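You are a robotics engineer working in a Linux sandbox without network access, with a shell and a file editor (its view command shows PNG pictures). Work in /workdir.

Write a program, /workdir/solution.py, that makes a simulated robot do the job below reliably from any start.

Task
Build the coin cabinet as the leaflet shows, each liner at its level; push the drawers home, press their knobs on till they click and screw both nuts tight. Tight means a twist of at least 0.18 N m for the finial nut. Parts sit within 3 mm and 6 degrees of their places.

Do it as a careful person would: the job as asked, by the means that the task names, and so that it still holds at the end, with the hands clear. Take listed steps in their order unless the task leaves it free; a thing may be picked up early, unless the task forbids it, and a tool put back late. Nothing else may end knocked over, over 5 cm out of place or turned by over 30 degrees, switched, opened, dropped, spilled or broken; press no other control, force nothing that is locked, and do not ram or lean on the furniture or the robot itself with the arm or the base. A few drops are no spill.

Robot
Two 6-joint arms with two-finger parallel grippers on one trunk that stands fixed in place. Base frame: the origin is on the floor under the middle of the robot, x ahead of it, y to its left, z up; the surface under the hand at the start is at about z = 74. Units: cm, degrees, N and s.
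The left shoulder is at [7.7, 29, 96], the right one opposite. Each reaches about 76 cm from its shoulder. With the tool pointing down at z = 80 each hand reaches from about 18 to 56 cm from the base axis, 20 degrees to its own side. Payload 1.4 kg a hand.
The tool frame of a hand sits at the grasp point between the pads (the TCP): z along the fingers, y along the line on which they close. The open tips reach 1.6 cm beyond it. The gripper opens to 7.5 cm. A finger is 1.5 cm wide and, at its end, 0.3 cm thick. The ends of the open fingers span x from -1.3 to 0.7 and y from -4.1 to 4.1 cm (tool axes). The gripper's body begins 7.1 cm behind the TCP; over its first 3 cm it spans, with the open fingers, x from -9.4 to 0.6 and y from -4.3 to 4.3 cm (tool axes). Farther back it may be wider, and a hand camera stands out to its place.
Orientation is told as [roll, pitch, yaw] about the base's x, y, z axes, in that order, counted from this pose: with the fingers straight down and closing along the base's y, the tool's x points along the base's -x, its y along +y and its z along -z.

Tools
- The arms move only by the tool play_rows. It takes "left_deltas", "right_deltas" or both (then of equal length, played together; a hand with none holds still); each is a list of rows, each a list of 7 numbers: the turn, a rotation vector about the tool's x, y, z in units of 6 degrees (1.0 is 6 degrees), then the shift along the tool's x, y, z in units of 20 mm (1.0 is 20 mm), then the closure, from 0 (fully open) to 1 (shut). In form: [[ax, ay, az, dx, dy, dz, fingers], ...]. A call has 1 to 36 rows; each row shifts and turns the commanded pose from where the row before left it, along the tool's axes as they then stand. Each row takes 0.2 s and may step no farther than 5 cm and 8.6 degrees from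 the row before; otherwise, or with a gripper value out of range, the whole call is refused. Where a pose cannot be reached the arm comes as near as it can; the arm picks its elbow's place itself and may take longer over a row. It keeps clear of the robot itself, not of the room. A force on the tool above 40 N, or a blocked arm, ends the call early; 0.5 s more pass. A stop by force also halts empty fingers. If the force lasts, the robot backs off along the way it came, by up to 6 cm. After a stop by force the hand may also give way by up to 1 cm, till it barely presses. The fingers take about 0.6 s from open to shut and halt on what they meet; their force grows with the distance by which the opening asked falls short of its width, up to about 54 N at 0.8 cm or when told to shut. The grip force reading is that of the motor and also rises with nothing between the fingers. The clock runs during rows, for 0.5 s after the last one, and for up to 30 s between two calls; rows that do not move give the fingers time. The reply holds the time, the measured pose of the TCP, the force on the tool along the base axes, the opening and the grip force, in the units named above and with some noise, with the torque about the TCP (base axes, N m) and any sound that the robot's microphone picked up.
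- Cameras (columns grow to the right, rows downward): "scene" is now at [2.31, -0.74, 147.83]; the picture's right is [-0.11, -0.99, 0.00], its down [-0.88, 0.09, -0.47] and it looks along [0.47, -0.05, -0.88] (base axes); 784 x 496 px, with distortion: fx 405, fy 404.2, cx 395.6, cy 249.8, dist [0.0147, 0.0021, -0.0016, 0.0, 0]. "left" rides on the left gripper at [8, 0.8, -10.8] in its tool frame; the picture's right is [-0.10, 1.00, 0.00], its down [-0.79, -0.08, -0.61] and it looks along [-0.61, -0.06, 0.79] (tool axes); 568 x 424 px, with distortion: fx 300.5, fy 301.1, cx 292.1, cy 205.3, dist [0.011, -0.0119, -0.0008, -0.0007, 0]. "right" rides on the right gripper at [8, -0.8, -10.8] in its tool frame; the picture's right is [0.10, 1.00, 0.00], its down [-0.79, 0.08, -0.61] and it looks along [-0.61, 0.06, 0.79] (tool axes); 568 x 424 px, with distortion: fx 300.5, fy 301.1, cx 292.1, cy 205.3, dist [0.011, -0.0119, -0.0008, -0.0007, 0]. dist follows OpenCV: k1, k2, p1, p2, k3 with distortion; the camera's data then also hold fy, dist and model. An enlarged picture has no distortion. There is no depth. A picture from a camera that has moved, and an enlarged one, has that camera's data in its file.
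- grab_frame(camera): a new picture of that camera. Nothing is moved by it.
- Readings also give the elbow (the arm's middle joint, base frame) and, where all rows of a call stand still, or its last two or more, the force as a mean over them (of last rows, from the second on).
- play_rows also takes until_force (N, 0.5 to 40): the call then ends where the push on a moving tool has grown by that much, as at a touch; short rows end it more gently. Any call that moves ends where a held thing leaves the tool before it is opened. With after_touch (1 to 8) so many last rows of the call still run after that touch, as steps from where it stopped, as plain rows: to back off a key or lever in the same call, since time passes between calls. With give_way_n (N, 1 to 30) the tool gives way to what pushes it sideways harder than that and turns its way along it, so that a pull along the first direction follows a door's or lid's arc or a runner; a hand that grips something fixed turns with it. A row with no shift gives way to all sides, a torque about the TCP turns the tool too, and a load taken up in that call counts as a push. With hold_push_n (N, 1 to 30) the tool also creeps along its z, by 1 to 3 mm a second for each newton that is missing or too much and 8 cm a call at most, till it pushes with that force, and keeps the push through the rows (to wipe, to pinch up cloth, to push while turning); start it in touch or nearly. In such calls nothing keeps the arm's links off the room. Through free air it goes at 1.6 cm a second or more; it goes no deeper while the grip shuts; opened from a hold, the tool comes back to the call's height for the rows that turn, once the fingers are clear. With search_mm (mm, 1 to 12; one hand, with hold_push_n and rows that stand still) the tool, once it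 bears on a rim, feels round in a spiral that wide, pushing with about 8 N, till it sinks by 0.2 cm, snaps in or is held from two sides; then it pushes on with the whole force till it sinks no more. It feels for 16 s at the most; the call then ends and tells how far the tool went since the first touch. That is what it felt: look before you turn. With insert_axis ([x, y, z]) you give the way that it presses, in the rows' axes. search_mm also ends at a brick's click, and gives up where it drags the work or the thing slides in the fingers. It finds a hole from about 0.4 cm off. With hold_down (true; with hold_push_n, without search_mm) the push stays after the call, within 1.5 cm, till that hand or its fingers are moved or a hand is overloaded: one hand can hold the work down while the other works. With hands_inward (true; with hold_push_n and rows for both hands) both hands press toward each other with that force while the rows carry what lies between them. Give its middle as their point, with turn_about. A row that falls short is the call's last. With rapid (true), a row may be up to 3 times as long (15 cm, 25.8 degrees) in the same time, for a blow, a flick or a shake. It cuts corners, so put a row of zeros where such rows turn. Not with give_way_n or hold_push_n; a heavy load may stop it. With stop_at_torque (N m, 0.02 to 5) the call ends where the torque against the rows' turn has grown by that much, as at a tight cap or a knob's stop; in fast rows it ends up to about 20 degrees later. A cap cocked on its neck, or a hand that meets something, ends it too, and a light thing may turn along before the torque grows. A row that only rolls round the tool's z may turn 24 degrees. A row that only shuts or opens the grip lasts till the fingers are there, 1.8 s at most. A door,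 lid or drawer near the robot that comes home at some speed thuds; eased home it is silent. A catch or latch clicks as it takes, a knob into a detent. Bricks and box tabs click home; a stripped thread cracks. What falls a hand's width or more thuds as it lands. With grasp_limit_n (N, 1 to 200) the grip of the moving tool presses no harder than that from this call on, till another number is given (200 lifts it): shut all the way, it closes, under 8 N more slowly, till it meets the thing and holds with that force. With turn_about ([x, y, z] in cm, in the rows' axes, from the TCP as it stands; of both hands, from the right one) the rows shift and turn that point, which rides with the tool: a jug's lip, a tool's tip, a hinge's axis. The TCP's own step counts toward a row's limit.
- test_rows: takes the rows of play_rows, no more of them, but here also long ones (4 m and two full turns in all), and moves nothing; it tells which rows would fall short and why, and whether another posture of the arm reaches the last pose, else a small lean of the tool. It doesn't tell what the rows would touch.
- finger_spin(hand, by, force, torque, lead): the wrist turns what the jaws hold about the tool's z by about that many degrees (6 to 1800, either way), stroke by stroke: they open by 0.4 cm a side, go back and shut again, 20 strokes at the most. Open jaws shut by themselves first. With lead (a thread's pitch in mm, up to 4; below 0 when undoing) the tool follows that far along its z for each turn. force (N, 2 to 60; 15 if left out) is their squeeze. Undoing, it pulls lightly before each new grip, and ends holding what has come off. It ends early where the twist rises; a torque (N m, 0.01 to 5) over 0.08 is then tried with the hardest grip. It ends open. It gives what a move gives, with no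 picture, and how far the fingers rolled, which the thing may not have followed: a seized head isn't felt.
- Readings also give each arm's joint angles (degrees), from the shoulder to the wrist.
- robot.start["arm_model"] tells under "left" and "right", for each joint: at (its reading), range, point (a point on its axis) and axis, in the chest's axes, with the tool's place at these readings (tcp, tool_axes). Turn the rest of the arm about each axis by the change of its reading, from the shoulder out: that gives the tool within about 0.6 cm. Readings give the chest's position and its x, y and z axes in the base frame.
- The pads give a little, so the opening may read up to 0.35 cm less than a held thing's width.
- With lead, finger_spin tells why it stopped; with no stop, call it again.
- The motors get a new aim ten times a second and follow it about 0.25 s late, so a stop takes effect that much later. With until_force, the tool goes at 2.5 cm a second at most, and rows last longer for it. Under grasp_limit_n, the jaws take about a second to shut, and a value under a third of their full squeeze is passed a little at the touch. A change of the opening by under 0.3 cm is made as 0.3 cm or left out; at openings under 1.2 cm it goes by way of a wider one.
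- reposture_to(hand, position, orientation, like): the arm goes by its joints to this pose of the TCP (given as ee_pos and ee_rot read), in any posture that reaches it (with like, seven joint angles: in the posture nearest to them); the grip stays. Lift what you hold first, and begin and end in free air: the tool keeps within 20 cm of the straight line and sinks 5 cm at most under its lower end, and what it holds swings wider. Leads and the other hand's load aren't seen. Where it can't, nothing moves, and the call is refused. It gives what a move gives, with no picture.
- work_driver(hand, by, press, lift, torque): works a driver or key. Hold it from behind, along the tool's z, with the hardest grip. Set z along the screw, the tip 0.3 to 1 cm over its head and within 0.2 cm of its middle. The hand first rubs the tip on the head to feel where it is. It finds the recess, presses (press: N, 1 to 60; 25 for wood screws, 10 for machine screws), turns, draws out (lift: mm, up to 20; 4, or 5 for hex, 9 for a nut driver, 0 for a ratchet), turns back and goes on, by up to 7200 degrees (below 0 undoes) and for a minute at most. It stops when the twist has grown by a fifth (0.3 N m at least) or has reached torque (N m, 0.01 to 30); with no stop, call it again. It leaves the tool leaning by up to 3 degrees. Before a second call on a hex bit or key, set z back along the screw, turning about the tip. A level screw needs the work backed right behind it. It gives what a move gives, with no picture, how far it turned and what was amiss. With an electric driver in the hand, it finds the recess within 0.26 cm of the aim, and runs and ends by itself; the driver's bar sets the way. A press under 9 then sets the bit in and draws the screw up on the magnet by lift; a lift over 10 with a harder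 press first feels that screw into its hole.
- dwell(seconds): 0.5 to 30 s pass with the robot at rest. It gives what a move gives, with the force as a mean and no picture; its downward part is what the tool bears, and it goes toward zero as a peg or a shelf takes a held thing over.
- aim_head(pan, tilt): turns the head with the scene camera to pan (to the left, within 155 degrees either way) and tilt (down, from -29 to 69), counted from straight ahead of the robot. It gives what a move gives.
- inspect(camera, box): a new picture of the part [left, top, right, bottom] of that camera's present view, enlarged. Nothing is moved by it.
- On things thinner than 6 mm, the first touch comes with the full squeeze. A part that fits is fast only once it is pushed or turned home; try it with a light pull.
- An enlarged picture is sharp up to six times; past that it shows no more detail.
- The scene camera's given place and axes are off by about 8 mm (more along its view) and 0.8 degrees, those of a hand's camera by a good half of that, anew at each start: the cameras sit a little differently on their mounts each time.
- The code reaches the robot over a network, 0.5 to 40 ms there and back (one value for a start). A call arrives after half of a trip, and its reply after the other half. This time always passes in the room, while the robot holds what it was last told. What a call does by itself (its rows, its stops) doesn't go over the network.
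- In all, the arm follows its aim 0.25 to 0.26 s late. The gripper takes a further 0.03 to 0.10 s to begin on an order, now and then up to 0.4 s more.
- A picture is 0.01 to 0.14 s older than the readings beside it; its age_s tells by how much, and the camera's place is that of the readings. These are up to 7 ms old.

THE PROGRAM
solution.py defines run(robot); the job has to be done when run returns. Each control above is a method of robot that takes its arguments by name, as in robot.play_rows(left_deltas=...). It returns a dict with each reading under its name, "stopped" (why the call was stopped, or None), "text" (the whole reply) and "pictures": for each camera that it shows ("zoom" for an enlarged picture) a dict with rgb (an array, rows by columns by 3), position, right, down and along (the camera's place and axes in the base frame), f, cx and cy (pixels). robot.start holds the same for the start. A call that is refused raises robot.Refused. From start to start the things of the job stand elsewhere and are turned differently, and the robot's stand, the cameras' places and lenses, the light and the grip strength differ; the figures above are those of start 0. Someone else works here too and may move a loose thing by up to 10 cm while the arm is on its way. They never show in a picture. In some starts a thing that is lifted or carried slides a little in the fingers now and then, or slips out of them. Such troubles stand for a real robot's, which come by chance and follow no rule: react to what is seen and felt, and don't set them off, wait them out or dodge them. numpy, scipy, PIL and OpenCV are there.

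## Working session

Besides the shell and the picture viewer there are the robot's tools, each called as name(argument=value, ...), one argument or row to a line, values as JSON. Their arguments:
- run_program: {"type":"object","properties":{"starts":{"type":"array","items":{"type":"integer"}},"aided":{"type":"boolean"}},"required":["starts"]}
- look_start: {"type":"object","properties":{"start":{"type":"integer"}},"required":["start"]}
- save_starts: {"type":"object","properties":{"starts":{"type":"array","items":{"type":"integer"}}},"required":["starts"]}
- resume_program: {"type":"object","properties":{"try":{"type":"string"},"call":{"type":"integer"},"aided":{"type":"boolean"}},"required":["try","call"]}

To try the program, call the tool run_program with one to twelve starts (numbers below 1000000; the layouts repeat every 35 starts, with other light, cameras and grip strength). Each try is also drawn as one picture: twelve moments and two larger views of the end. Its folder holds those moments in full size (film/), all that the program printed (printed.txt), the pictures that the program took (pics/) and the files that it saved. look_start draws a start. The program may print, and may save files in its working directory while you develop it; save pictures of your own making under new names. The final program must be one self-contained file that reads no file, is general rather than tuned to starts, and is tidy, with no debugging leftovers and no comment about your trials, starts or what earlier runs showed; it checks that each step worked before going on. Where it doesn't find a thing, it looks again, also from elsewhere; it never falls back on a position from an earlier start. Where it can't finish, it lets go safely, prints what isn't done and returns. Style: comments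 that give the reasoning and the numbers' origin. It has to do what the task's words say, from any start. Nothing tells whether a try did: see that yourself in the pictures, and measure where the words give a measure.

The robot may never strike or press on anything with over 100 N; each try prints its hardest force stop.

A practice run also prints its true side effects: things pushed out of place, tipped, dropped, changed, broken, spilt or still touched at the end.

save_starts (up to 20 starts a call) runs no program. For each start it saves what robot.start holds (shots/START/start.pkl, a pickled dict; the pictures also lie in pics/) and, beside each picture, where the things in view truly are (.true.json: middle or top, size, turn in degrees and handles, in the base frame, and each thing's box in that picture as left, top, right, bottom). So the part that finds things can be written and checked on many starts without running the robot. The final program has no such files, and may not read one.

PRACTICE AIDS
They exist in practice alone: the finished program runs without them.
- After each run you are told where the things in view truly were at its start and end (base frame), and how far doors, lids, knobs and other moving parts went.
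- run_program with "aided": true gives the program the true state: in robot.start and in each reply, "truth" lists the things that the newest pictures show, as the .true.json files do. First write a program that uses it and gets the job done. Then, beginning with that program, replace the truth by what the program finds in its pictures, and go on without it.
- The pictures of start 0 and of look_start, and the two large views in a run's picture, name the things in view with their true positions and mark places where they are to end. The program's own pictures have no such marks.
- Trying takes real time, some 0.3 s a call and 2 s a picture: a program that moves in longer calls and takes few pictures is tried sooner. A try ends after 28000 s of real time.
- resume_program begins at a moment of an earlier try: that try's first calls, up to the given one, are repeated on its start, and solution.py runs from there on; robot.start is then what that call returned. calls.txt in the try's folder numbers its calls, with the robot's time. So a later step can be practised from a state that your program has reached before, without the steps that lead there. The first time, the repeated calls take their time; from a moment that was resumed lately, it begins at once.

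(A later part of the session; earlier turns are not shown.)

```bash
cd /workdir; cat src/g_arm.py; cat src/i_grips.py
```

```text
# ---------------------------------------------------------------------------
# Driving an arm
# ---------------------------------------------------------------------------
TIPS = ((0, 0, FINGERTIP), (0, 0, -2), (-2, 0, 0))      # points that span the pads


class Trouble(Exception):
    """Something did not go as planned; the step may be tried again."""


def finger_outline():
    """The edges of the open fingers that the hand's own camera sees against the room."""
    s = Shape()
    s.step = 0.1
    inner = [(-3.933, 0, -3), (-2.987, 0, -1.5), (-2.06, 0, 0), (-0.652, 0, 1.6), (0.519, 0, 1.6)]
    outer = [(0.519 + 0.046 * (FINGERTIP - z), y, z) for z, y in
             ((1.6, 0.203), (0.3, 0.412), (-1, 0.557), (-2.3, 0.981), (-3.6, 1.481), (-4.9, 1.949))]
    for hand, chain in itertools.product(both(1), (inner, outer)):
        points = (np.array(chain) + (0, 3.805, 0)) * (1, hand, 1)
            s.edge(a, b)
    return s


def read_pose(reply, name):
    R = Rotation.from_euler('xyz', reply[name + '_ee_rot'], degrees=True).as_matrix()
    return pose(reply[name + '_ee_pos'], R @ np.diag([-1.0, 1, -1]))


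class Arm(Limb):
    # N m for each degree by which a joint is held off its aim, from pressing on the table.
    STIFFNESS = np.array([5.0, 6.0, 5.0, 0.5, 0.32, 0.19])

    def __init__(self, robot, name, side):
        super().__init__(side)
        self.robot, self.name, self.closure = robot, name, 0.0
        self.held = self.grip = None
        self.tool = Body(name + ' hand')
        self.q = self.aim = posture(read_pose(robot.start, name), self.base)[0]
        self.read(robot.start)
        # The camera's true place on the hand shows in where it sees the fingers.
        picture = robot.start['pictures'][name]
        self.camera = Body(name + ' camera', None, inv(read_pose(robot.start, name)) @ camera_pose(picture),
                           spread(0.5, 0.5), self.tool)
        dark = np.clip(picture['rgb'].max(2, keepdims=True), 55, 120).repeat(3, 2)
        fit([View({**picture, 'rgb': dark}, self.camera)], [Body('fingers', finger_outline(), parent=self.tool)],
            [self.camera], [])

    def read(self, reply):
        q = posture(read_pose(reply, self.name), self.base)[0]
        kept = np.r_[np.ones(12), np.full(6, math.exp(-np.abs(q - self.q) @ JOINT_REACH / 40))]
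        self.errors = self.errors * kept
        self.doubt = self.doubt * np.outer(kept, kept) + np.diag((1 - kept ** 2) * np.r_[np.zeros(12), self.DRIFT ** 2])
        self.q, self.opening = q, reply[self.name + '_opening']
        self.force = np.array(reply.get(self.name + '_mean force', reply[self.name + '_wrist_force']))
        self.torque = np.array(reply[self.name + '_torque'])
        self.tool.T = self.forward(q)[1]

    def expect(self):
        """Make ready for a fit: how unsure the hand's pose is. Returns its slopes by the errors."""
        T = self.tool.T = self.forward(self.q)[1]
        J = np.array([gap(self.forward(self.q, self.errors + 1e-4 * e)[1], T) for e in np.eye(18)]).T / 1e-4
        self.doubt[12:, 12:] += np.diag((0.25 * self.DRIFT) ** 2)
        self.tool.cov = J @ self.doubt @ J.T
        return J

    def learn(self, J):
        """Carry the pose that a fit found for the hand over into the errors (a Kalman step)."""
        gain = self.doubt @ J.T @ np.linalg.inv(self.tool.cov)
        self.errors = self.errors + gain @ gap(self.tool.T, self.forward(self.q)[1])
        self.doubt = self.doubt - gain @ (self.tool.cov - self.tool.found_cov) @ gain.T
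        self.tool.T = self.forward(self.q)[1]

    def view(self, points=None):
        """A picture from the hand's camera, enlarged round the points if there are any."""
        if points is None:
            view = self.wide = View(self.robot.grab_frame(camera=self.name)['pictures'][self.name], self.camera)
        else:
            view = enlarged(self.robot, self.name, self.wide, points)
        solids = [corners((-9.4, -4.5, -8.5), (1.1, 4.5, -6.5))]
        for hand, pair in itertools.product(both(1), zip(FINGER, FINGER[1:])):
            solids.append([(x, hand * (self.opening / 2 + y), z) for z, lo, hi, t in pair for x in (lo, hi) for y in (0, t)])
        for solid in solids:
            view.cover(at(self.tool.T, solid))
        view.usable = cv2.erode(view.usable, np.ones((5, 5)))
        view.cover_balls(*self.other.balls())
        return view

    def rows(self, aims):
        T = skeleton(np.vstack([self.aim, aims]), self.base)[1]
        steps = [inv(A) @ B for A, B in zip(T, T[1:])]
        self.aim = np.array(aims[-1])
        return [[float(v) for v in (*np.degrees(rotvec(D)) / 6, *D[:3, 3] / 2, self.closure)] for D in steps]

    def holds(self):
        """Whether the fingers are still as far apart as the held part is wide; the pads give by up to 0.35 cm."""
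        return self.held is not None and self.opening > max(self.grip.width - 0.4, self.grip.width / 3)

    def heed(self, reply):
        """Take in the readings after a move. Returns why it was stopped, if it was."""
        self.read(reply)
        self.other.read(reply)
        if reply['stopped']:
            self.aim = self.q
        return reply['stopped']

    def play(self, aims, **options):
        """Run through the aims, one a row. A stop is trouble, unless the held part has only shifted in the fingers."""
        while len(aims):
            stopped, done = self.heed(self.robot.play_rows(**{self.name + '_deltas': self.rows(aims[:36])}, **options)), 36
            if stopped:
                row = re.search(r'row (\d+).*left the tool', stopped)
                if not (row and self.holds()):
                    raise Trouble(f'the {self.name} arm {stopped}')
                done = int(row[1])
            aims = np.vstack([self.paced([aims[done - 1]], 6), *aims[done:]]) if stopped else aims[done:]

    def paced(self, way, speed, start=None):
        """Aims, one a row, that run from the present aim through the postures at speed (cm/s)."""
        way = np.vstack([self.aim if start is None else start, way])
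        fine = np.vstack([way[:1]] + [np.linspace(a, b, 2 + int(np.abs(b - a).max()))[1:] for a, b in zip(way, way[1:])])
        T = skeleton(fine, self.base)[1]
        shift = np.linalg.norm(np.diff(T[:, :3, 3], axis=0), axis=1)
        angle = np.degrees(Rotation.from_matrix(T[1:, :3, :3] @ np.swapaxes(T[:-1, :3, :3], 1, 2)).magnitude())
        # A row lasts 0.2 s and may turn by 8.6 degrees. The first and last rows are shorter.
        clock = np.r_[0, np.cumsum(np.maximum(shift / (0.2 * speed), angle / min(8, speed)) + 1e-9)]
        for n in itertools.count(1):
            share = np.minimum(1, np.minimum(np.arange(1, n + 1), np.arange(n, 0, -1)) / 2.5)
            if share.sum() >= clock[-1]:
                times = np.cumsum(share) * clock[-1] / share.sum()
                return np.array([np.interp(times, clock, joint) for joint in fine.T]).T

    def follow(self, way, speed=18):
        """Run through the postures in free air, slowing down at each so as not to cut its corner."""
        # At rest in free air a joint stays within its friction of the aim; if not, the aim is misjudged.
        if np.any(np.abs(self.aim - self.q) > (0.7, 0.9, 0.9, 1.5, 1.5, 1.5)):
            self.aim = self.q
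        self.play(np.vstack([self.paced([b], speed, a) for a, b in zip([self.aim, *way], way)]))

    def relax(self):
        """Take the aim back to where the arm is, so that it presses on nothing."""
        self.play(self.paced([self.q], 6))

    def reach(self, poses):
        q, slack = self.backward(np.array(poses))
        if np.min(slack) < -1:
            raise Trouble(f'the {self.name} arm cannot reach there')
        return q

    def slide(self, T, speed=6):
        """Go straight to the pose, keeping the lag by which the arm now trails its aim."""
        self.play(self.paced(self.reach(line(self.tool.T, T)) + self.aim - self.q, speed))

    def miss(self, T, points):
        """How far the worst of the points (in the tool's frame) lies from where T would put it."""
        return np.linalg.norm(at(T, points) - at(self.tool.T, points), axis=1).max()

    def settle(self, T, points=TIPS, within=0.07, tries=6):
        """Creep onto the pose. The joints stick and slip by a millimetre, so this takes a few goes."""
        if self.miss(T, points) > 0.5:
            self.slide(T)
        for _ in range(tries):
            if self.miss(T, points) < within:
                break
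            self.play(self.paced([self.aim + 0.7 * (self.reach(T) - self.q)], 6))

    def lead(self, force, point):
        """By how much the aim has to lead for the hand to exert the force (N) at a point."""
        T, local = self.tool.T, at(inv(self.tool.T), point)
        moves = (at_many(self.forward(self.q + 1e-3 * np.eye(6))[1], local) - at(T, local)) / math.radians(1e-3)
        return moves @ force / 100 / self.STIFFNESS

    def softness(self, direction, point):
        """By how many cm the point gives way for each newton along the direction."""
        ahead = self.forward(self.q + self.lead(direction, point))[1]
        return (at(ahead @ inv(self.tool.T), point) - point) @ direction

    def open_to(self, opening, **options):
        self.closure = float(np.clip(1 - opening / FULL_OPENING, 0, 1))
        self.play([self.aim], **options)


def at_many(T, point):
    return T[:, :3, :3] @ point + T[:, :3, 3]


def enlarged(robot, name, view, points):
    """A new picture of that part of the view in which the points lie."""
    pixels = np.clip(view.project(np.asarray(points))[0], 0, view.size)
    middle, span = (pixels.max(0) + pixels.min(0)) / 2, np.ptp(pixels, axis=0)
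    # Enlarging stays sharp up to six times.
    half = view.size * np.clip((span / view.size).max() + 0.02, 1 / 6, 1) / 2
    middle = np.clip(middle, half, view.size - half)
    box = [int(c) for c in (*(middle - half), *(middle + half))]
    return View(robot.inspect(camera=name, box=box)['pictures']['zoom'], view.camera)
# ---------------------------------------------------------------------------
# Ways to hold each part, and the choice of arm, grip and, if need be, a place to change grip
# ---------------------------------------------------------------------------
SPARE = 0.4         # the least gap between an opened finger and the part
PANELS = {'left side': 1.2, 'right side': 1.2, 'back': 3.0, 'board': 1.8}    # cm that clear their holders


class Grip:
    """The tool's pose in a part's frame, the width between the fingers, and how much it is disliked.

    back is how far the hand draws back along its fingers to be well clear of the part.
    """

    def __init__(self, T, width, cost, back=2.8):
        self.T, self.width, self.cost, self.back = T, width, cost, back


def drawn_back(T, distance):
    """One tool pose or many, drawn back along the fingers."""
    return shifted(T, -np.asarray(distance)[..., None] * T[..., :3, 2])


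def pinches(tips, across, tilts, width, cost=0.0, down=-EZ):
    """Grips that close along across and reach down to one of the tips, leaning by the tilts."""
    grips = []
    for tip, tilt, y in itertools.product(tips, tilts, (across, -across)):
        z = rot(across, tilt) @ down
        # A leaning finger reaches the tip with its lower corner, 0.72 cm from its middle.
        end = tip + 0.72 * np.clip(tilt / 30, -1, 1) * np.cross(across, z)
        grips.append(Grip(pose(end - FINGERTIP * z, np.c_[np.cross(y, z), y, z]), width, cost + 0.3 * (tilt / 60) ** 2))
    return grips


def grip_table():
    leans, fine = range(-75, 76, 15), range(-60, 61, 5)
    # A side is held above its upper rail, the drawer's front above the liner.
    side = pinches([(x, 0, 9.5) for x in (-3.5, -1, 2)], EY, leans, 1.32)
    liner = pinches([(0, 0, 0.85)], EX, leans[1:-1], 0.42)
    table = {
        'left side': side, 'right side': side,
        'back': pinches([(0, y, 9.6) for y in (-3, -1.5, 0, 1.5, 3)], EX, fine, 0.5),
        'drawer': [g for y in (-3.7, -2, 0, 2, 3.7) for g in pinches([(0.395, y, 1.15)], EX, leans[1:-1], 0.79, 0.03 * abs(y))]
        + pinches([(9.33, 0, 0.6)], EX, leans[2:-2], 0.48, 0.8)
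        + pinches([(x, y, 0.6) for x in (4, 7) for y in both(5.475)], EY, leans[2:-2], 0.51, 0.8),
        'top': pinches([(-0.83, 0, 1.45)], EX, leans[1:-1], 3.86) + pinches([(-0.83, 0, 1.45)], EY, leans[1:-1], 5.92, 0.1),
        'board': pinches([(0, y, 2.3) for y in (-2.5, 0, 2.5)], EX, fine, 0.6),
        # At the end of its reach the hand lies so flat that its camera leaves only the nut's upper part to hold.
        'nut': pinches([(0, 0, 0.35)], EY, (-45, -30, 0, 30, 45), 2.6) + pinches([(-0.3, 0, 0.75)], EY, (49, 53), 2.6, 1),
        # A knob is taken from the side at which it may lie uppermost.
        'knob': pinches([(-0.62, 0, 1.2)], EY, (-55, -50, -45, -40, -35, -25, -15, 0, 15), 1.8, down=-EX),
        **dict.fromkeys(WELL_RADII, liner)}
    backs = np.arange(2.8, 7, 0.5)
    for kind, grips in table.items():
        def room(grip, opening, distances):
            balls = hand_balls(opening)
            T = np.array([drawn_back(grip.T, d) for d in distances])
            return clearance(placed(balls, T), balls[:, 3], [Body(kind, SHAPES[kind])])

        # Drop the grips for which the hand would run into the part itself, or takes long to get clear of it.
        table[kind] = []
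        for grip in grips:
            clear = room(grip, 0, backs) > 0.7
            if clear.any() and (kind in ('nut', 'knob') or room(grip, grip.width + 2 * SPARE, (0, 1, 2)).min() > 0.1):
                grip.back = backs[clear.argmax()]
                table[kind].append(grip)
    return table


def hooks(kind):
    """Grips that reach forward over the top edge of an upright panel, to pull it along by."""
    lo, hi = SHAPES[kind].bounds
    grips = []
    for y, tilt, lean, roll, facing in itertools.product(
            (-2.5, 0, 2.5), (15, 25, 35), (-40, -20, 0, 20, 40), both(90), (0, 180)):
        R = rot(EZ, facing) @ rot(EY, 180 - tilt) @ rot(EZ, roll) @ rot(EY, lean)
        # The pads meet the panel with their tips on one face and at its top edge on the other.
        width = (hi[0] - lo[0]) / math.cos(math.radians(tilt)) + 1.5 * math.sin(math.radians(tilt))
        grips.append(Grip(pose((0, y, hi[2] - 0.8) - 0.8 * R[:, 2], R), width, tilt / 30 + abs(lean) / 60 + abs(y) / 8))
    return grips


def pokes():
    """Ways to touch a face that looks along -x with both fingertips, in the frame of the point touched."""
    grips = []
    for dip, heading, roll in itertools.product(range(15, 91, 15), range(-45, 46, 15), range(0, 360, 90)):
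        R = rot(EZ, heading) @ rot(EY, 90 + dip) @ rot(EZ, roll)
        tips = corners((-0.8, -0.9, FINGERTIP), (0.65, 0.9, FINGERTIP)) @ R.T
        foremost = tips[tips[:, 0] > tips[:, 0].max() - 0.01].mean(0)
        grips.append(Grip(pose(-foremost, R), 0.5, abs(heading) / 40 + 0.3 * (roll % 180 > 0)))
    return grips


def twins(kind):
    """The turns about its own z after which a part of this kind looks the same."""
    count = 24 if kind in ('nut', 'knob') else 2 if kind == 'back' or kind in WELL_RADII else 1
    return [flat_pose(0, 0, 0, 360 * i / count) for i in range(count)]


class Stop:
    """A pose in which a part is taken or left, the way out of it (cm, base axes), and its cost.

    twin is the turn of the part that it stands for, short how far from home the part is left.
    """

    def __init__(self, T, out, cost=0.0, twin=None, short=0):
        self.T, self.out, self.cost, self.twin, self.short = T, np.asarray(out, float), cost, twin, short


def ease(arm, stops, grips, bodies=None, most=300):
    """How well the arm can serve each stop with each grip: 0 at best, -inf if not at all.

    Without bodies only the joints are judged. With them, the most promising pairs are also checked
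    for room: on the way in with the part, and on the way out with opened fingers.
    """
    T = np.array([s.T for s in stops])[:, None] @ np.array([g.T for g in grips])
    out = np.array([s.out for s in stops])[:, None]
    back = np.array([g.back for g in grips])
    keys = [drawn_back(T, back * k) for k in (0, 0.5, 1)] + [shifted(T, out * k) for k in (0.3, 0.65, 1)]
    q, slack = arm.backward(np.stack(keys, 2))
    slack = np.where(np.abs(np.diff(q[:, :, [2, 1, 0, 3, 4, 5]], axis=2)).max((2, 3)) < 45, slack.min(2), -1)
    score = np.where(slack > 1.5, -3 * np.exp(-slack / 5), -np.inf) - np.array([s.cost for s in stops])[:, None]
    if bodies is None:
        return score
    # Each grip's best stops come first.
    order = np.argsort((np.argsort(np.argsort(-score, 0), 0) - 0.1 * score).ravel())[:most]
    pairs = np.array(np.unravel_index(order[np.isfinite(score.ravel()[order])], score.shape)).T
    checked = np.full(score.shape, -np.inf)
    widths = np.array([g.width for g in grips])
    for width in set(widths[pairs[:, 1]]):
        i, j = pairs[widths[pairs[:, 1]] == width].T
        room = arm.room(q[i, j].reshape(-1, 6), bodies, width + 2 * SPARE, wary=False).reshape(-1, 6).min(1)
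        checked[i, j] = np.where(room > 0.05, score[i, j] - 2 * np.exp(-room / 0.25), -np.inf)
    return checked


def pick_stops(part):
    return [Stop(part.world @ S, PANELS.get(part.kind, 2.0) * EZ, twin=S) for S in twins(part.kind)]


def best_grip(arms, stops, grips, bodies):
    """The arm and the grip that serve all of the stops best."""
    score = np.array([ease(arm, stops, grips, bodies, 600).sum(0) - [g.cost for g in grips] for arm in arms])
    if not np.isfinite(score.max()):
        raise Trouble('no hand reaches there')
    k, j = np.unravel_index(score.argmax(), score.shape)
    log('GRIP', arms[k].name, score.max(), grips[j].T[:3, 3], 'z', grips[j].T[:3, 2], 'x', grips[j].T[:3, 0])  #DBG
    return arms[k], grips[j]


class Move:
    """One carry: the arm, the grip, and the stops at its two ends."""

    def __init__(self, arm, grip, start, end, score):
        self.arm, self.grip, self.start, self.end, self.score = arm, grip, start, end, score


def best_move(arms, grips, starts, ends, bodies, spots):
    """The best carry from one of the starts to one of the ends, or the first of two by way of a spot.

    The bodies are in the way; spots() lists free places on the table.
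    """
    dislike = np.array([g.cost for g in grips])
    take = {arm: ease(arm, starts, grips, bodies) - dislike for arm in arms}
    leave = {arm: ease(arm, ends, grips, bodies) for arm in arms}
    moves = []
    for arm in arms:
        total = take[arm].max(0) + leave[arm].max(0)
        j = total.argmax()
        moves.append(Move(arm, grips[j], starts[take[arm][:, j].argmax()], ends[leave[arm][:, j].argmax()], total[j]))
    # A change of grip costs about as much as a joint right at its limit.
    detour = 3.0
    if max(m.score for m in moves) < -detour - 1 and (places := spots()):
        def totals(stops, obstacles):
            """Per stop the score of the best pair of carries, and the arm and grip of the first."""
            first, second = np.full((2, len(stops), len(arms), len(grips)), -np.inf)
            for k, arm in enumerate(arms):
                before, after = take[arm].max(0), leave[arm].max(0) - dislike
                used = np.flatnonzero(np.isfinite(np.maximum(before, after)))
                if len(used):
                    there = ease(arm, stops, [grips[j] for j in used], obstacles, 500)
                    first[:, k, used], second[:, k, used] = before[used] + there, after[used] + there
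            first, second = first.reshape(len(stops), -1), second.reshape(len(stops), -1)
            return first.max(1) + second.max(1) - detour, first.argmax(1)

        rough = totals(places, None)[0]
        ranked = [places[i] for i in np.argsort(-rough) if np.isfinite(rough[i])]
        for batch in [ranked[:24]] + [ranked[24 + k::max(8, len(ranked) // 24)] for k in range(8)]:
            if batch:
                total, first = totals(batch, bodies)
                i = total.argmax()
                k, j = divmod(first[i], len(grips))
                moves.append(Move(arms[k], grips[j], starts[take[arms[k]][:, j].argmax()], batch[i], total[i]))
                if total[i] > -detour - 2.5:
                    break
    move = max(moves, key=lambda m: m.score)
    return move if np.isfinite(move.score) else None
```

```bash
cd /workdir; cat src/h_bench.py
```

```text
# ---------------------------------------------------------------------------
# The bench: what lies where, kept up to date by looking
# ---------------------------------------------------------------------------
class Part(Body):
    def __init__(self, kind, name=None):
        super().__init__(name or kind, SHAPES[kind])
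        self.kind, self.found = kind, False

    @property
    def middle(self):
        return at(self.world, self.shape.corners.mean(0))


def lying(x, y, z, yaw):
    """The pose of a knob that lies on the level z, its pin pointing along yaw."""
    return flat_pose(x, y, z + 0.9, yaw) @ pose((0.55, 0, 0), rot(EY, -90))


def resting(shift, angle):
    """The doubt in the pose of a thing that stands flat on something."""
    return spread((shift, shift, 0.04), (0.3, 0.3, angle))


# The trays have places for these kinds: the tray, then x, y, z and turn on it.
SIDE_HOLDERS = ('left tray', [(10.0, y, TRAY_HEIGHT, yaw) for y in both(9) for yaw in both(90)])
HOLDERS = {'left side': SIDE_HOLDERS, 'right side': SIDE_HOLDERS, 'back': ('left tray', [(15.2, 0, TRAY_HEIGHT, 0)]),
           'drawer': ('left tray', [(x, y, TRAY_HEIGHT, 0) for x in (-15.5, -3.1) for y in both(7.5)]),
           'top': ('right tray', [(10.8, 7.2, TOP_REST, 0)]), 'board': ('right tray', [(15.25, -9.54, TRAY_HEIGHT, 0)])}
KNOWN, ON_TABLE = resting(0.1, 0.4), spread((0.1, 0.1, 0.005), (0.03, 0.03, 0.4))
SEEN = 0.7      # the share of its visible outline that a part must show to count as being there


class Bench:
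    def __init__(self, robot):
        self.robot = robot
        self.arms = self.left, self.right = Arm(robot, 'left', 1), Arm(robot, 'right', -1)
        self.left.other, self.right.other = self.right, self.left
        self.head, self.wide, self.order = Body('head camera'), None, None
        self.holders, self.homes, self.between, self.views = [], {}, None, []
        self.trays = {kind: Part(kind) for kind in ('left tray', 'right tray')}
        self.plinth, self.back, self.top, self.board = (Part(kind) for kind in ('plinth', 'back', 'top', 'board'))
        self.sides = [Part('left side'), Part('right side')]
        self.liners = {colour: Part(colour, colour + ' liner') for colour in WELL_RADII}
        self.drawers, self.knobs, self.nuts = ([Part(kind, f'{kind} {i + 1}') for i in range(n)]
                                               for kind, n in (('drawer', 4), ('knob', 4), ('nut', 2)))
        self.parts = [*self.liners.values(), self.top, self.plinth, *self.sides, self.back, *self.drawers,
                      self.board, *self.nuts, *self.knobs]
        # The table, the plate that carries the arms, and the head's mast.
        self.fixtures = {'table': Body('table', slab((0, 120), both(100), (TABLE_Z - 10, TABLE_Z))),
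                         'plate': Body('plate', slab((-25, 15.6), both(42), (84, 90.2))),
                         'mast': Body('mast', slab((-10, 7), both(9), (60, 155)))}

    def things(self, *but):
        """All that stands on the table and whose place is known."""
        return [p for p in [*self.trays.values(), *self.parts] if p.found and not any(b in but for b in p.lineage())]

    def obstacles(self, *but):
        return self.things(*but) + list(self.fixtures.values())

    def level_at(self, point):
        """The height of what a thing lies on at this point: a tray or the table."""
        for tray in self.trays.values():
            if tray.found and np.all(np.abs(at(inv(tray.T), point)[:2]) < tray.shape.hi[0, :2]):
                return TABLE_Z + TRAY_HEIGHT
        return TABLE_Z

    def head_view(self, points=None):
        if points is None:
            picture = self.robot.grab_frame(camera='scene')['pictures']['scene']
            if self.wide is None:
                self.head.T = camera_pose(picture)
            view = self.wide = View(picture, self.head)
        else:
            view = enlarged(self.robot, 'scene', self.wide, points)
        for arm in self.arms:
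            view.cover_balls(*arm.balls())
        view.cover(corners((0, -42, 90), (15.9, 42, 90.4)))
        return view

    def overview(self):
        """The whole table, and the part within the arms' reach in twelve enlarged pieces."""
        wide = self.head_view()
        pixels = np.clip(wide.project(corners((17, -56, 75), (72, 58, 88)))[0], 0, wide.size)
        columns, rows = (np.linspace(lo, hi, n + 1) for lo, hi, n in zip(pixels.min(0), pixels.max(0), (4, 3)))
        return Overview([wide] + [self.head_view(wide.on_level(corners(lo, hi), TABLE_Z)) for lo, hi in (
            ((columns[i], rows[j]), (columns[i + 1], rows[j + 1])) for i in range(4) for j in range(3))])

    def spot(self, part, starts, overview, doubt=(0.4, 4), enough=SEEN):
        """Fit the part from each of the poses and keep the best fit, if it is good enough."""
        others, best = self.things(part), None
        for T in starts:
            part.T, part.cov = T, resting(*doubt)
            outline = at(T, part.shape.corners)
            if len({self.level_at(corner) for corner in outline}) > 1:
                # It may lean on a tray's edge.
                part.cov = spread((doubt[0], doubt[0], 0.35), (2, 2, doubt[1]))
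            views = sorted(overview.views[1:] or overview.views, key=lambda v: -v.shows(v.project(outline)[0]).sum())
            views = overview.views[:1] if part in self.trays.values() else views[:2]
            share, count = support(fit(views, [part], [part], others + [part]), [part])
            crowded = any(np.linalg.norm(p.middle - part.middle) < 1.4 + 3 * (p.kind == part.kind == 'drawer') for p in others)
            log('   spot', part.name, part.T[:3, 3], round(yaw_of(part.T)), round(share, 2), count, crowded)  #DBG
            if share > enough and count >= 12 and not crowded and overview.coloured(part):
                # Each sample that finds no edge outweighs three that do.
                merit = count * (1 - 3 * (1 - share) / share)
                if best is None or merit > best[0]:
                    best = (merit, part.T)
                    part.share = share  #DBG
        part.found = best is not None
        if part.found:
            part.T, part.cov = best[1], part.cov * 0.1 + KNOWN
        return part.found

    def search(self, part, overview, near=None):
        """Look for a flat or upright part: first in its holder, then anywhere."""
        if part.kind in HOLDERS and self.trays[HOLDERS[part.kind][0]].found:
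            tray, places = HOLDERS[part.kind]
            starts = [self.trays[tray].T @ flat_pose(*place) for place in places]
            # The drawers are alike and are numbered as they lie; the sides' holders are compared.
            groups = [[T] for T in starts] if part.kind == 'drawer' else [starts]
            if any(self.spot(part, group, overview, (0.15, 1.5)) for group in groups):
                return True
            near = near or (starts[0][:3, 3], 25)
        yaws = np.arange(0, 360 if part.kind in ('top', 'drawer') else 180, 5)
        for count in (4, 12):
            starts = []
            for T in overview.guesses(part.kind, TABLE_Z + 0.4, yaws, count, near):
                # The guess lies right in the picture; slide it along its ray onto what it stands on.
                face = at(T, FACES[part.kind][0] * EZ)
                rise = self.level_at(at(T, part.shape.corners.mean(0))) - T[2, 3]
                starts.append(shifted(T, (face - overview.eye) * rise / (face - overview.eye)[2]))
            if part.kind in ('left side', 'right side', 'board'):
                starts += [T @ flat_pose(0, 0, 0, 180) for T in starts]
            if self.spot(part, starts, overview):
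                return True
        return False

    def search_brass(self, overview):
        """Explain the patches of brass by the nuts and knobs that are still missing."""
        level = TABLE_Z + 1.6
        mask = overview.brass(level, [p for p in self.things() if p not in self.trays.values()])
        holders = [self.trays['right tray'].T @ pose((x, y, TRAY_HEIGHT + 0.68)) for x, y in KNOB_HOLDERS]
        while missing := [p for p in self.nuts + self.knobs if not p.found]:
            _, most, _, (j, i) = cv2.minMaxLoc(cv2.GaussianBlur(mask, (0, 0), 7))
            if most < 0.45:
                return
            ray = np.r_[MAP_CORNER + np.array([i, j]) * MAP_STEP, level] - overview.eye
            foot = self.level_at(overview.eye + ray)
            x, y, _ = overview.eye + ray * (foot + 1.0 - overview.eye[2]) / ray[2]
            options = [('nut', flat_pose(x, y, foot, 0))] + [('knob', lying(x, y, foot, yaw)) for yaw in range(0, 360, 15)]
            options += [('knob', T) for T in holders if math.hypot(T[0, 3] - x, T[1, 3] - y) < 0.8]
            ranked = []
            for kind, T in options:
                probe = Body(kind, SHAPES[kind], T)
                # Where a holder explains the patch about as well, the knob stands in it.
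                ranked.append((overview.explain(mask, level, probe) + 0.04 * (kind == 'knob' and T[2, 2] > 0.9), probe))
            ranked.sort(key=lambda entry: -entry[0])
            best, probe = ranked[0]
            log('  brass', round(x, 1), round(y, 1), [(p.name, '%.2f' % a, p.T[:3, 2].round(1)) for a, p in ranked[:3]])  #DBG
            part = next((p for p in missing if p.kind == probe.name), None)
            starts = [p.T for agreement, p in ranked[:5] if p.name == probe.name and agreement > best - 0.04]
            if part and best > 0.55 and self.spot(part, starts, overview, (0.05, 4), 0.4):
                patch = overview.silhouette(part, level, np.zeros(2), MAP_SIZE)
                mask[cv2.dilate(patch, np.ones((5, 5))) > 0] = 0
            else:
                cv2.circle(mask, (j, i), 10, 0, -1)

    def calibrate(self, views, seen):
        """The parts' known sizes and levels tell the true height and tilt of the head's camera."""
        self.head.cov = spread((0.01, 0.01, 1.2), (0.8, 0.8, 0.01))
        for part in seen:
            part.cov = part.cov + spread((1.5, 1.5, 0), (0, 0, 1))
        fit(views, seen, [self.head] + seen, seen, [])
        self.head.cov = spread(0.15, 0.1)
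        for part in seen:
            part.cov = KNOWN
        log('calibrated', gap(self.head.T, self.head_given) * (1, 1, 1, 57, 57, 57))  #DBG

    def find_trays(self, overview):
        """The trays, which have to be known first. The liners and the top show where the right one is."""
        kit = [*self.liners.values(), self.top]
        for part in kit:
            foot = TABLE_Z + (TOP_REST if part is self.top else TRAY_HEIGHT)
            part.T = overview.guesses(part.kind, foot, np.arange(0, 360 if part is self.top else 180, 5), 1)[0]
            part.cov = spread((0.3, 0.3, 0.3), (0.5, 0.5, 2))
        for views in (overview.views[:1], overview.views[1:]):
            self.calibrate(views, kit)
        overview = Overview(overview.views)
        near = (np.mean([p.middle for p in kit], 0), 15)
        for tray in reversed(self.trays.values()):
            self.spot(tray, overview.guesses(tray.kind, TABLE_Z, np.arange(-4, 5), 6, near), overview, (0.4, 1), 0.35)
            # The left tray stands level with the right one.
            near = (at(tray.T, (0, 56.5, 0)), 3)
        for tray in self.trays.values():
            self.holders.append(Body('holders', Shape(), parent=tray))
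            for lo, hi in zip(tray.shape.lo[1:], tray.shape.hi[1:]):
                self.holders[-1].shape.solid(*zip(lo, hi))
        return overview

    def note_trays(self):
        """Remember where the trays belong. The wall is 35 cm to the right of the right one's middle."""
        self.homes = {tray: tray.T for tray in self.trays.values()}
        left, right = self.homes.values()
        self.between = nudged(left, gap(right, left) / 2)
        self.fixtures['wall'] = Body('wall', slab(both(70), (-60, -34.5), (0, 100)), right)

    def read_leaflet(self, overview):
        quad = sheet_corners(overview.views[0], overview.table)
        if quad is None:
            return
        right, left = overview.views[0].on_level(quad[2:], TABLE_Z)
        across = unit(left - right)
        T = pose((left + right) / 2, np.c_[np.cross(across, EZ), across, EZ] @ rot(EY, SHEET_LEAN))
        self.fixtures['leaflet'] = Body('leaflet', slab((-0.8, 8), both(SHEET[0] / 2 + 1), (0, SHEET[1] + 1)), T)
        points = overview.eye + 80 * overview.views[0].rays(quad)
        view = self.head_view(points)
        self.order = liner_order(view, view.project(points)[0])

    def faces_front(self, part, plate, view):
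        """Whether brass shows at this point of the part's front; None if that face is out of sight."""
        point, eye = at(part.world, [plate]), view.camera.world[:3, 3]
        pixel = view.project(point)[0]
        if unit(eye - point[0]) @ part.world[:3, 0] > -0.12 or hidden(point, eye, self.things(part))[0] or not view.shows(pixel)[0]:
            return None
        spots = view.project(at(part.world, plate + np.linspace(-1.8, 1.8, 19)[:, None] * EY))[0]
        # Mahogany is much redder than it is green; brass is not.
        return np.median(log_colour(view.sample(view.rgb, spots))[..., 0]) < 0.52

    def orient_plinth(self):
        """Turn the plinth's frame so that its brass plate is in front. Returns whether that could be seen."""
        view = self.head_view(at(self.plinth.T, corners((-7, -9, 0), (7, 9, 2))))
        for _ in range(2):
            brass = self.faces_front(self.plinth, np.array([-6.68, 0, 0.86]), view)
            if not brass:
                self.plinth.T = self.plinth.T @ flat_pose(0, 0, 0, 180)
            if brass is not None:
                return True
        return False

    def survey(self, overview):
        """Check that the loose parts are where they were last seen, and search for those that are not."""
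        first = not all(tray.found for tray in self.trays.values())
        if first:
            self.head_given = self.head.T.copy()  #DBG
            overview = self.find_trays(overview)
        if self.order is None:
            self.read_leaflet(overview)
        for part in self.parts:
            if part.found and part.parent is None:
                self.spot(part, [part.T], overview, (0.2, 2), 0.5)
        for part in self.parts:
            if not part.found and part.kind in FACES:
                self.search(part, overview)
        if first:
            self.calibrate(overview.views[1:], self.things())
            self.note_trays()
            overview = Overview(overview.views)
        self.search_brass(overview)

    def look(self, arms, focus, head=None, close=None):
        """Measure the bodies in focus, a dict of their doubts, and the hands' poses with them.

        head and close are points round which the head's and the hands' cameras add an enlarged picture.
        Returns whether all the bodies were seen about where they were expected.
        """
        self.views = []
        for arm in arms:
            self.views += [arm.view()] + ([] if close is None else [arm.view(close)])
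        if head is not None:
            self.views.append(self.head_view(head))
        return self.measure(arms, focus)

    def measure(self, arms, focus, enough=0.5):
        """Lay the shapes over the last pictures one by one, then make one scene of what was matched."""
        dump(self, arms, self.views, focus)  #DBG
        things, middle = self.things(), at(arms[0].tool.T, (-3, 0, 3))
        # The things around steady the hands' poses. What is built into something else moves with it.
        around = [p for p in things if p not in focus and not isinstance(p.shape, Turned)
                  and all(arm in arms or arm.tool not in p.lineage() for arm in self.arms)
                  and any(v.shows(v.project(at(p.world, p.shape.corners))[0]).any() for v in self.views)]
        around.sort(key=lambda p: box_distance(at(inv(p.world), [middle]), *(b[None] for b in p.shape.bounds))[0, 0])
        seen, tools = list(focus) + around[:7], [arm.tool for arm in arms]
        free = list(dict.fromkeys([*tools, *focus, *(p.lineage()[-1] for p in seen), self.head]))
        slopes = [arm.expect() for arm in arms]
        doubts = {body: body.cov for body in focus}
        for body, doubt in focus.items():
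            body.cov = doubt
        start, traces = [b.T for b in free], []
        standing = [p for p in seen if p.lineage()[-1] not in tools]
        for view in self.views:
            eye = view.camera.lineage()[-1]
            searches = [(standing, [eye])] + [([p for p in seen if b in p.lineage()], [
                b] + [t for t in tools if t is not eye and t in b.lineage()]) for b in focus]
            for t in fit([view], seen, free, things, searches):
                t.commit()
                traces.append(t)
        refine(traces, free, start, (40, 15, 6, 3, 2, 2))
        good = all(share > enough and count >= 12 for share, count in [support(traces, g) for g in [seen, *([b] for b in focus)]])
        log(' look', snap(self.views, seen, things), good, *[f'{a.name} {gap(a.tool.T, T) * (1, 1, 1, 57, 57, 57)}' for a, T in zip(arms, start)], *[f'\n      {b.name} {gap(b.T, start[free.index(b)]) * (1, 1, 1, 57, 57, 57)} ' + ' '.join('%.2f/%d' % support([t for t in traces if t.view is v], [b]) for v in self.views) for b in focus], '|', *['%d' % (100 * support(traces, [p])[0]) for p in around[:7]])  #DBG
        for body, doubt in doubts.items():
            body.cov = doubt if not good else ON_TABLE if body is self.plinth else KNOWN
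        if good:
            for arm, J in zip(arms, slopes):
                arm.learn(J)
        else:
            for body, T in zip(free, start):
                body.T = T
        return good
```

```bash
cd /workdir; sed -n 1,240p src/j_hands.py
```

```text
# ---------------------------------------------------------------------------
# Handling: taking a part, carrying it, feeding it into its seat and letting go
# ---------------------------------------------------------------------------
PARK = np.array([10.0, -30, 95, 80, 0, 0])     # the hand is high, close in and out of the head's view
NUDGED = spread((0.15, 0.15, 0.005), (0.03, 0.03, 0.7))      # the doubt in a thing that may have been touched
# The pads fix a held part's place across the fingers; it may slide and swivel between them.
IN_HAND, SLID = spread((0.25, 0.08, 0.25), (0.7, 2.5, 0.7)), spread((0.9, 0.1, 0.9), (1, 10, 1))


class Seat:
    """Where a part goes, and how.

    where() gives its pose from what was last seen of the hosts, a dict of their doubts. It comes in
    against out, a direction in that pose's frame, and meets something that has to fit at each
    of the gates (cm from home). It is let go at one of the shorts (cm from home), after it has
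    been lowered by sink.
    """

    def __init__(self, where, hosts=None, gates=(), out=EZ, shorts=(0,), air=1.0, sink=0.0):
        self.where, self.hosts, self.gates, self.out, self.shorts = where, hosts or {}, gates, out, shorts
        self.hover, self.sink = max(gates, default=0.3) + air, sink

    def pose(self, depth, twin):
        return self.where() @ pose(depth * self.out) @ twin

    def depth(self, part):
        return at(inv(self.where()), part.world[:3, 3]) @ self.out

    def outward(self):
        return self.where()[:3, :3] @ self.out

    def stops(self, kind):
        return [Stop(self.pose(short, S), self.outward() * (self.hover - short), 0.15 * short, S, short)
                for S in twins(kind) for short in self.shorts]

    def off(self, part, short=0):
        """How far the worst corner of the part lies from its place; for a round part, the worst end."""
        points = part.shape.corners * ((0, 0, 1) if isinstance(part.shape, Turned) else 1)
        places = [at(shifted(self.pose(short, S), -self.sink * EZ), points) for S in twins(part.kind)]
        return np.linalg.norm(places - at(part.world, points), axis=2).max(1).min()


class Hands(Bench):
    def __init__(self, robot):
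        super().__init__(robot)
        self.grips = grip_table()

    def travel(self, arm, goal, must=True):
        """Go to the posture through free air. Returns whether there was a way."""
        cargo = upright = None
        if arm.held:
            cargo = np.vstack([skin(p, arm.tool.T) for p in self.parts if arm.tool in p.lineage()])
            upright = arm.held.T[:3, 2] if arm.held.kind == 'drawer' else None
        way = arm.route(goal, self.obstacles(arm.tool), arm.opening, cargo, upright)
        if way is None and must:
            raise Trouble(f'the {arm.name} arm has no free way')
        if way is None:
            return False
        arm.follow(way[1:], 12 if arm.held else 18)
        log('travel', arm.name, len(way) - 1, 'legs to', arm.tool.T[:3, 3], goal.round(), 'lag', arm.aim - arm.q)  #DBG
        return True

    def park(self, arm):
        goal = PARK * (arm.side, 1, 1, 1, 1, 1)
        if np.abs(arm.q - goal).max() > 4:
            self.travel(arm, goal)

    def get_bearings(self, arm, tray):
        """The readings are some degrees off; views of the tray from well above it show by how much."""
        for yaw, lean in ((0, 0), (-50 * arm.side, 20)):
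            R = rot(EZ, yaw) @ rot(EY, 180 + 10 - lean)
            self.travel(arm, arm.reach(pose((min(tray.T[0, 3] - 6, 38), np.clip(tray.T[1, 3], -34, 34), 97), R)))
            if not self.look([arm], {}):
                raise Trouble(f'the {arm.name} hand does not recognise its tray')
        log('errors', arm.errors[:6] * (1, 1, 1, 57, 57, 57), arm.errors[6:])  #DBG

    def best_opening(self, arm, part, T, grip):
        """The opening that leaves the fingers most room as they come to the pose T or leave it."""
        q, width = arm.reach([drawn_back(T, d) for d in spaced(0, grip.back, 1)]), grip.width
        bodies = self.obstacles(part) if isinstance(part.shape, Turned) else self.obstacles()
        spares = np.minimum([SPARE, 0.55, 0.7, 0.9], (FULL_OPENING - width) / 2)
        room = [min(arm.room(q, bodies, width + 2 * s, wary=False).min(), s) + 0.1 * s for s in spares]
        return width + 2 * spares[np.argmax(room)]

    def see_loose(self, arm, part):
        """Measure a part that lies before the hand."""
        around = at(part.world, corners(part.shape.bounds[0] - 1, part.shape.bounds[1] + 1))
        close = around if isinstance(part.shape, Turned) else None
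        return self.look([arm], {part: spread((0.3, 0.3, 0.05), (0.5, 0.5, 2.5))}, around, close)

    def close_on(self, arm, part, grip, hold, force=200):
        """Bring the fingers round the part, by sight, and shut them. hold() is the hand's pose for that."""
        def short(distance):
            return drawn_back(hold(), distance)

        opening = self.best_opening(arm, part, hold(), grip)
        arm.open_to(opening)
        self.travel(arm, arm.reach(short(grip.back)))
        for _ in range(3):
            if not self.see_loose(arm, part):
                raise Trouble(f'the {part.name} is not where it was')
            far = arm.miss(short(grip.back), TIPS) > 0.8
            arm.settle(short(grip.back), within=0.2, tries=2)
            if not far:
                break
        arm.slide(short(0.4))
        arm.settle(hold(), within=0.1, tries=4)
        log(' at grip, miss', gap(arm.tool.T, hold()) * (1, 1, 1, 57, 57, 57), 'opening %.2f' % opening)  #DBG
        arm.open_to(0, grasp_limit_n=force)
        log(' closed', arm.opening, gap(arm.tool.T, hold()) * (1, 1, 1, 57, 57, 57))  #DBG
        if not max(grip.width - (0.4 if force == 200 else 1), grip.width / 3) < arm.opening < grip.width + 0.3:
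            arm.open_to(opening)
            arm.slide(short(grip.back))
            raise Trouble(f'the fingers missed the {part.name}')

    def take(self, part, move):
        arm, grip, stop = move.arm, move.grip, move.start
        part.T = part.T @ stop.twin
        log('TAKE', part.name, arm.name, 'score %.1f' % move.score, 'tcp', grip.T[:3, 3], 'z', grip.T[:3, 2], 'x', grip.T[:3, 0], 'to', move.end.T[:3, 3], round(yaw_of(move.end.T)))  #DBG
        self.park(arm.other)
        self.close_on(arm, part, grip, lambda: part.world @ grip.T)
        part.attach(arm.tool)
        arm.held, arm.grip = part, grip
        # The pads have squared the part up; only its place along them and its swivel stay as they were.
        off = part.T @ grip.T
        part.T = pose(off[:3, 3] * (1, 0, 1), rot(EY, math.degrees(rotvec(off)[1]))) @ inv(grip.T)
        arm.slide(shifted(arm.tool.T, stop.out + 0.3 * EZ), 4)
        self.check_grip(arm)

    def play_both(self, aims):
        """Run both arms through as many aims. Returns why they were stopped, if they were."""
        for i in range(0, len(aims[0]), 36):
            rows = {arm.name + '_deltas': arm.rows(own[i:i + 36]) for arm, own in zip(self.arms, aims)}
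            if stopped := self.left.heed(self.robot.play_rows(**rows)):
                self.right.aim = self.right.q
                return stopped
        return None

    def carry_plinth(self, goal, height):
        """Lift the plinth by both rods, since it would swing round one, and set it down at the goal.

        The hands hold the rods at the height and keep their bearing; the rods roll between the pads.
        """
        plinth, lift = self.plinth, 3.5 * EZ
        midway = nudged(plinth.T, gap(goal, plinth.T) / 2)
        holds = []
        for arm in self.arms:
            rod = (0, arm.side * math.copysign(ROD_Y, midway[1, 1]), height)
            grips = [Grip(pose(R=rot(EZ, -arm.side * heading) @ rot(EY, 90 + dip)), 0.5, 0, 3.3)
                     for heading in range(10, 81, 10) for dip in (15, 30, 45)]
            stops = [Stop(pose(at(T, rod)), lift) for T in (plinth.T, midway, goal)]
            grip = best_grip([arm], stops, grips, self.obstacles(plinth))[1]
            holds.append(lambda T, rod=rod, grip=grip: pose(at(T, rod)) @ grip.T)
            self.close_on(arm, plinth, grip, lambda: holds[-1](plinth.T))
        lags = np.zeros((2, 3))
        for way in ([plinth.T, shifted(plinth.T, lift), shifted(goal, lift)], [shifted(goal, lift), shifted(goal, -0.5 * EZ)]):
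            way = [T for A, B in zip(way, way[1:]) for T in line(A, B, 0.9)]
            stopped = self.play_both([arm.reach([shifted(hold(T), lag * min(1, (i + 1) / 3)) for i, T in enumerate(way)])
                                      for arm, hold, lag in zip(self.arms, holds, lags)])
            if stopped:
                break
            # The load pulls the hands off their aims; that is made up for on the way down.
            lags[:, :2] = np.mean([(hold(way[-1]) - arm.tool.T)[:2, 3] for arm, hold in zip(self.arms, holds)], 0)
        log(' carried', *[gap(a.tool.T, h(goal)) * (1, 1, 1, 57, 57, 57) for a, h in zip(self.arms, holds)], [a.opening for a in self.arms])  #DBG
        # Where the hands have got to tells where the plinth is, also if they were stopped on the way.
        left, right = (arm.tool.T[:3, 3] for arm in self.arms)
        along = (left - right) * np.sign(midway[1, 1])
        plinth.T = flat_pose(*(left + right)[:2] / 2, TABLE_Z, math.degrees(math.atan2(-along[0], along[1])))
        for arm in self.arms:
            if stopped:
                arm.slide(shifted(arm.tool.T, (TABLE_Z + height - arm.tool.T[2, 3]) * EZ), 3)
            arm.relax()
        for arm in self.arms:
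            arm.open_to(3)
            arm.slide(drawn_back(arm.tool.T, 4))
        if not self.look(self.arms, {plinth: 9 * NUDGED}, at(plinth.T, plinth.shape.corners)):
            raise Trouble('the plinth is not seen where it was set down')

    def check_grip(self, arm):
        if not arm.holds():
            part, arm.held = arm.held, None
            part.attach(None)
            part.found = False
            raise Trouble(f'the {part.name} has slipped out')

    def spots(self, part, barred=()):
        """Free, level places between and on the trays where the part can wait, clear of the barred bodies."""
        frame, stops, lo, hi = self.between, [], *part.shape.bounds
        period = 180 if len(twins(part.kind)) == 2 else 360
        for x, y in itertools.product(np.arange(-16, 17, 4), np.arange(-56, 41, 4)):
            point = at(frame, (x, y, 0))
            level = self.level_at(point)
            for yaw in range(0, 360 if part.kind != 'nut' else 181, 30):
                T = lying(*point[:2], level, yaw) if part.kind == 'knob' else \
                    flat_pose(*point[:2], level, yaw) @ pose(-(lo + hi) / 2 * (1, 1, 0))
                outline = at(T, corners(lo - 0.7, hi + 0.7))
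                if all(self.level_at(c) == level for c in outline[::2]) and at(inv(frame), outline)[:, 0].min() > -20.5:
                    stops.append(Stop(T, 1.5 * EZ, 0.01 * abs(y), np.eye(4)))
        balls = skin(part, part.world)
        others = [b for b in self.obstacles(part) if b not in (self.fixtures['table'], *self.trays.values())]
        room = clearance(placed(balls, np.array([s.T for s in stops])), balls[:, 3], others + self.holders + list(barred))
        return [s for s, r in zip(stops, room) if r > 1.0]

    def set_aside(self, part, spots):
        move = self.plan(part, spots, list) if spots else None
        if move is None:
            raise Trouble(f'there is no place to set the {part.name} aside')
        self.take(part, move)
        self.set_down(move.arm, move.end)

    def best_stop(self, arm, stops):
        """The stop that the arm serves best with the grip that it has, or None."""
        score = ease(arm, stops, [Grip(inv(arm.held.T), arm.grip.width, 0, arm.grip.back)], self.obstacles(arm.tool))[:, 0]
        return stops[score.argmax()] if np.isfinite(score.max()) else None

    def plan(self, part, ends, spots):
        return best_move(self.arms, self.grips[part.kind], pick_stops(part), ends, self.obstacles(part), spots)

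    def set_down(self, arm, spot):
        self.put(arm, Seat(lambda: spot.T), spot, None)

    def fetch(self, part, seat):
        """Get the part into a hand that can take it to the seat. Returns that arm and its stop there."""
        for _ in range(3):
            arm, spot = next((a for a in self.arms if a.held is part), None), None
            ends = seat.stops(part.kind)
            if arm is None:
                move = self.plan(part, ends, lambda: self.spots(part))
                if move is None:
                    raise Trouble(f'no hand can bring the {part.name} to its place')
                self.take(part, move)
                arm, spot = move.arm, None if move.end in ends else move.end
            if spot is None:
                end = self.best_stop(arm, seat.stops(part.kind))
                if end is not None:
                    return arm, end
                spot = self.best_stop(arm, self.spots(part))
                if spot is None:
                    raise Trouble(f'there is no place to change the grip on the {part.name}')
            self.set_down(arm, spot)
```

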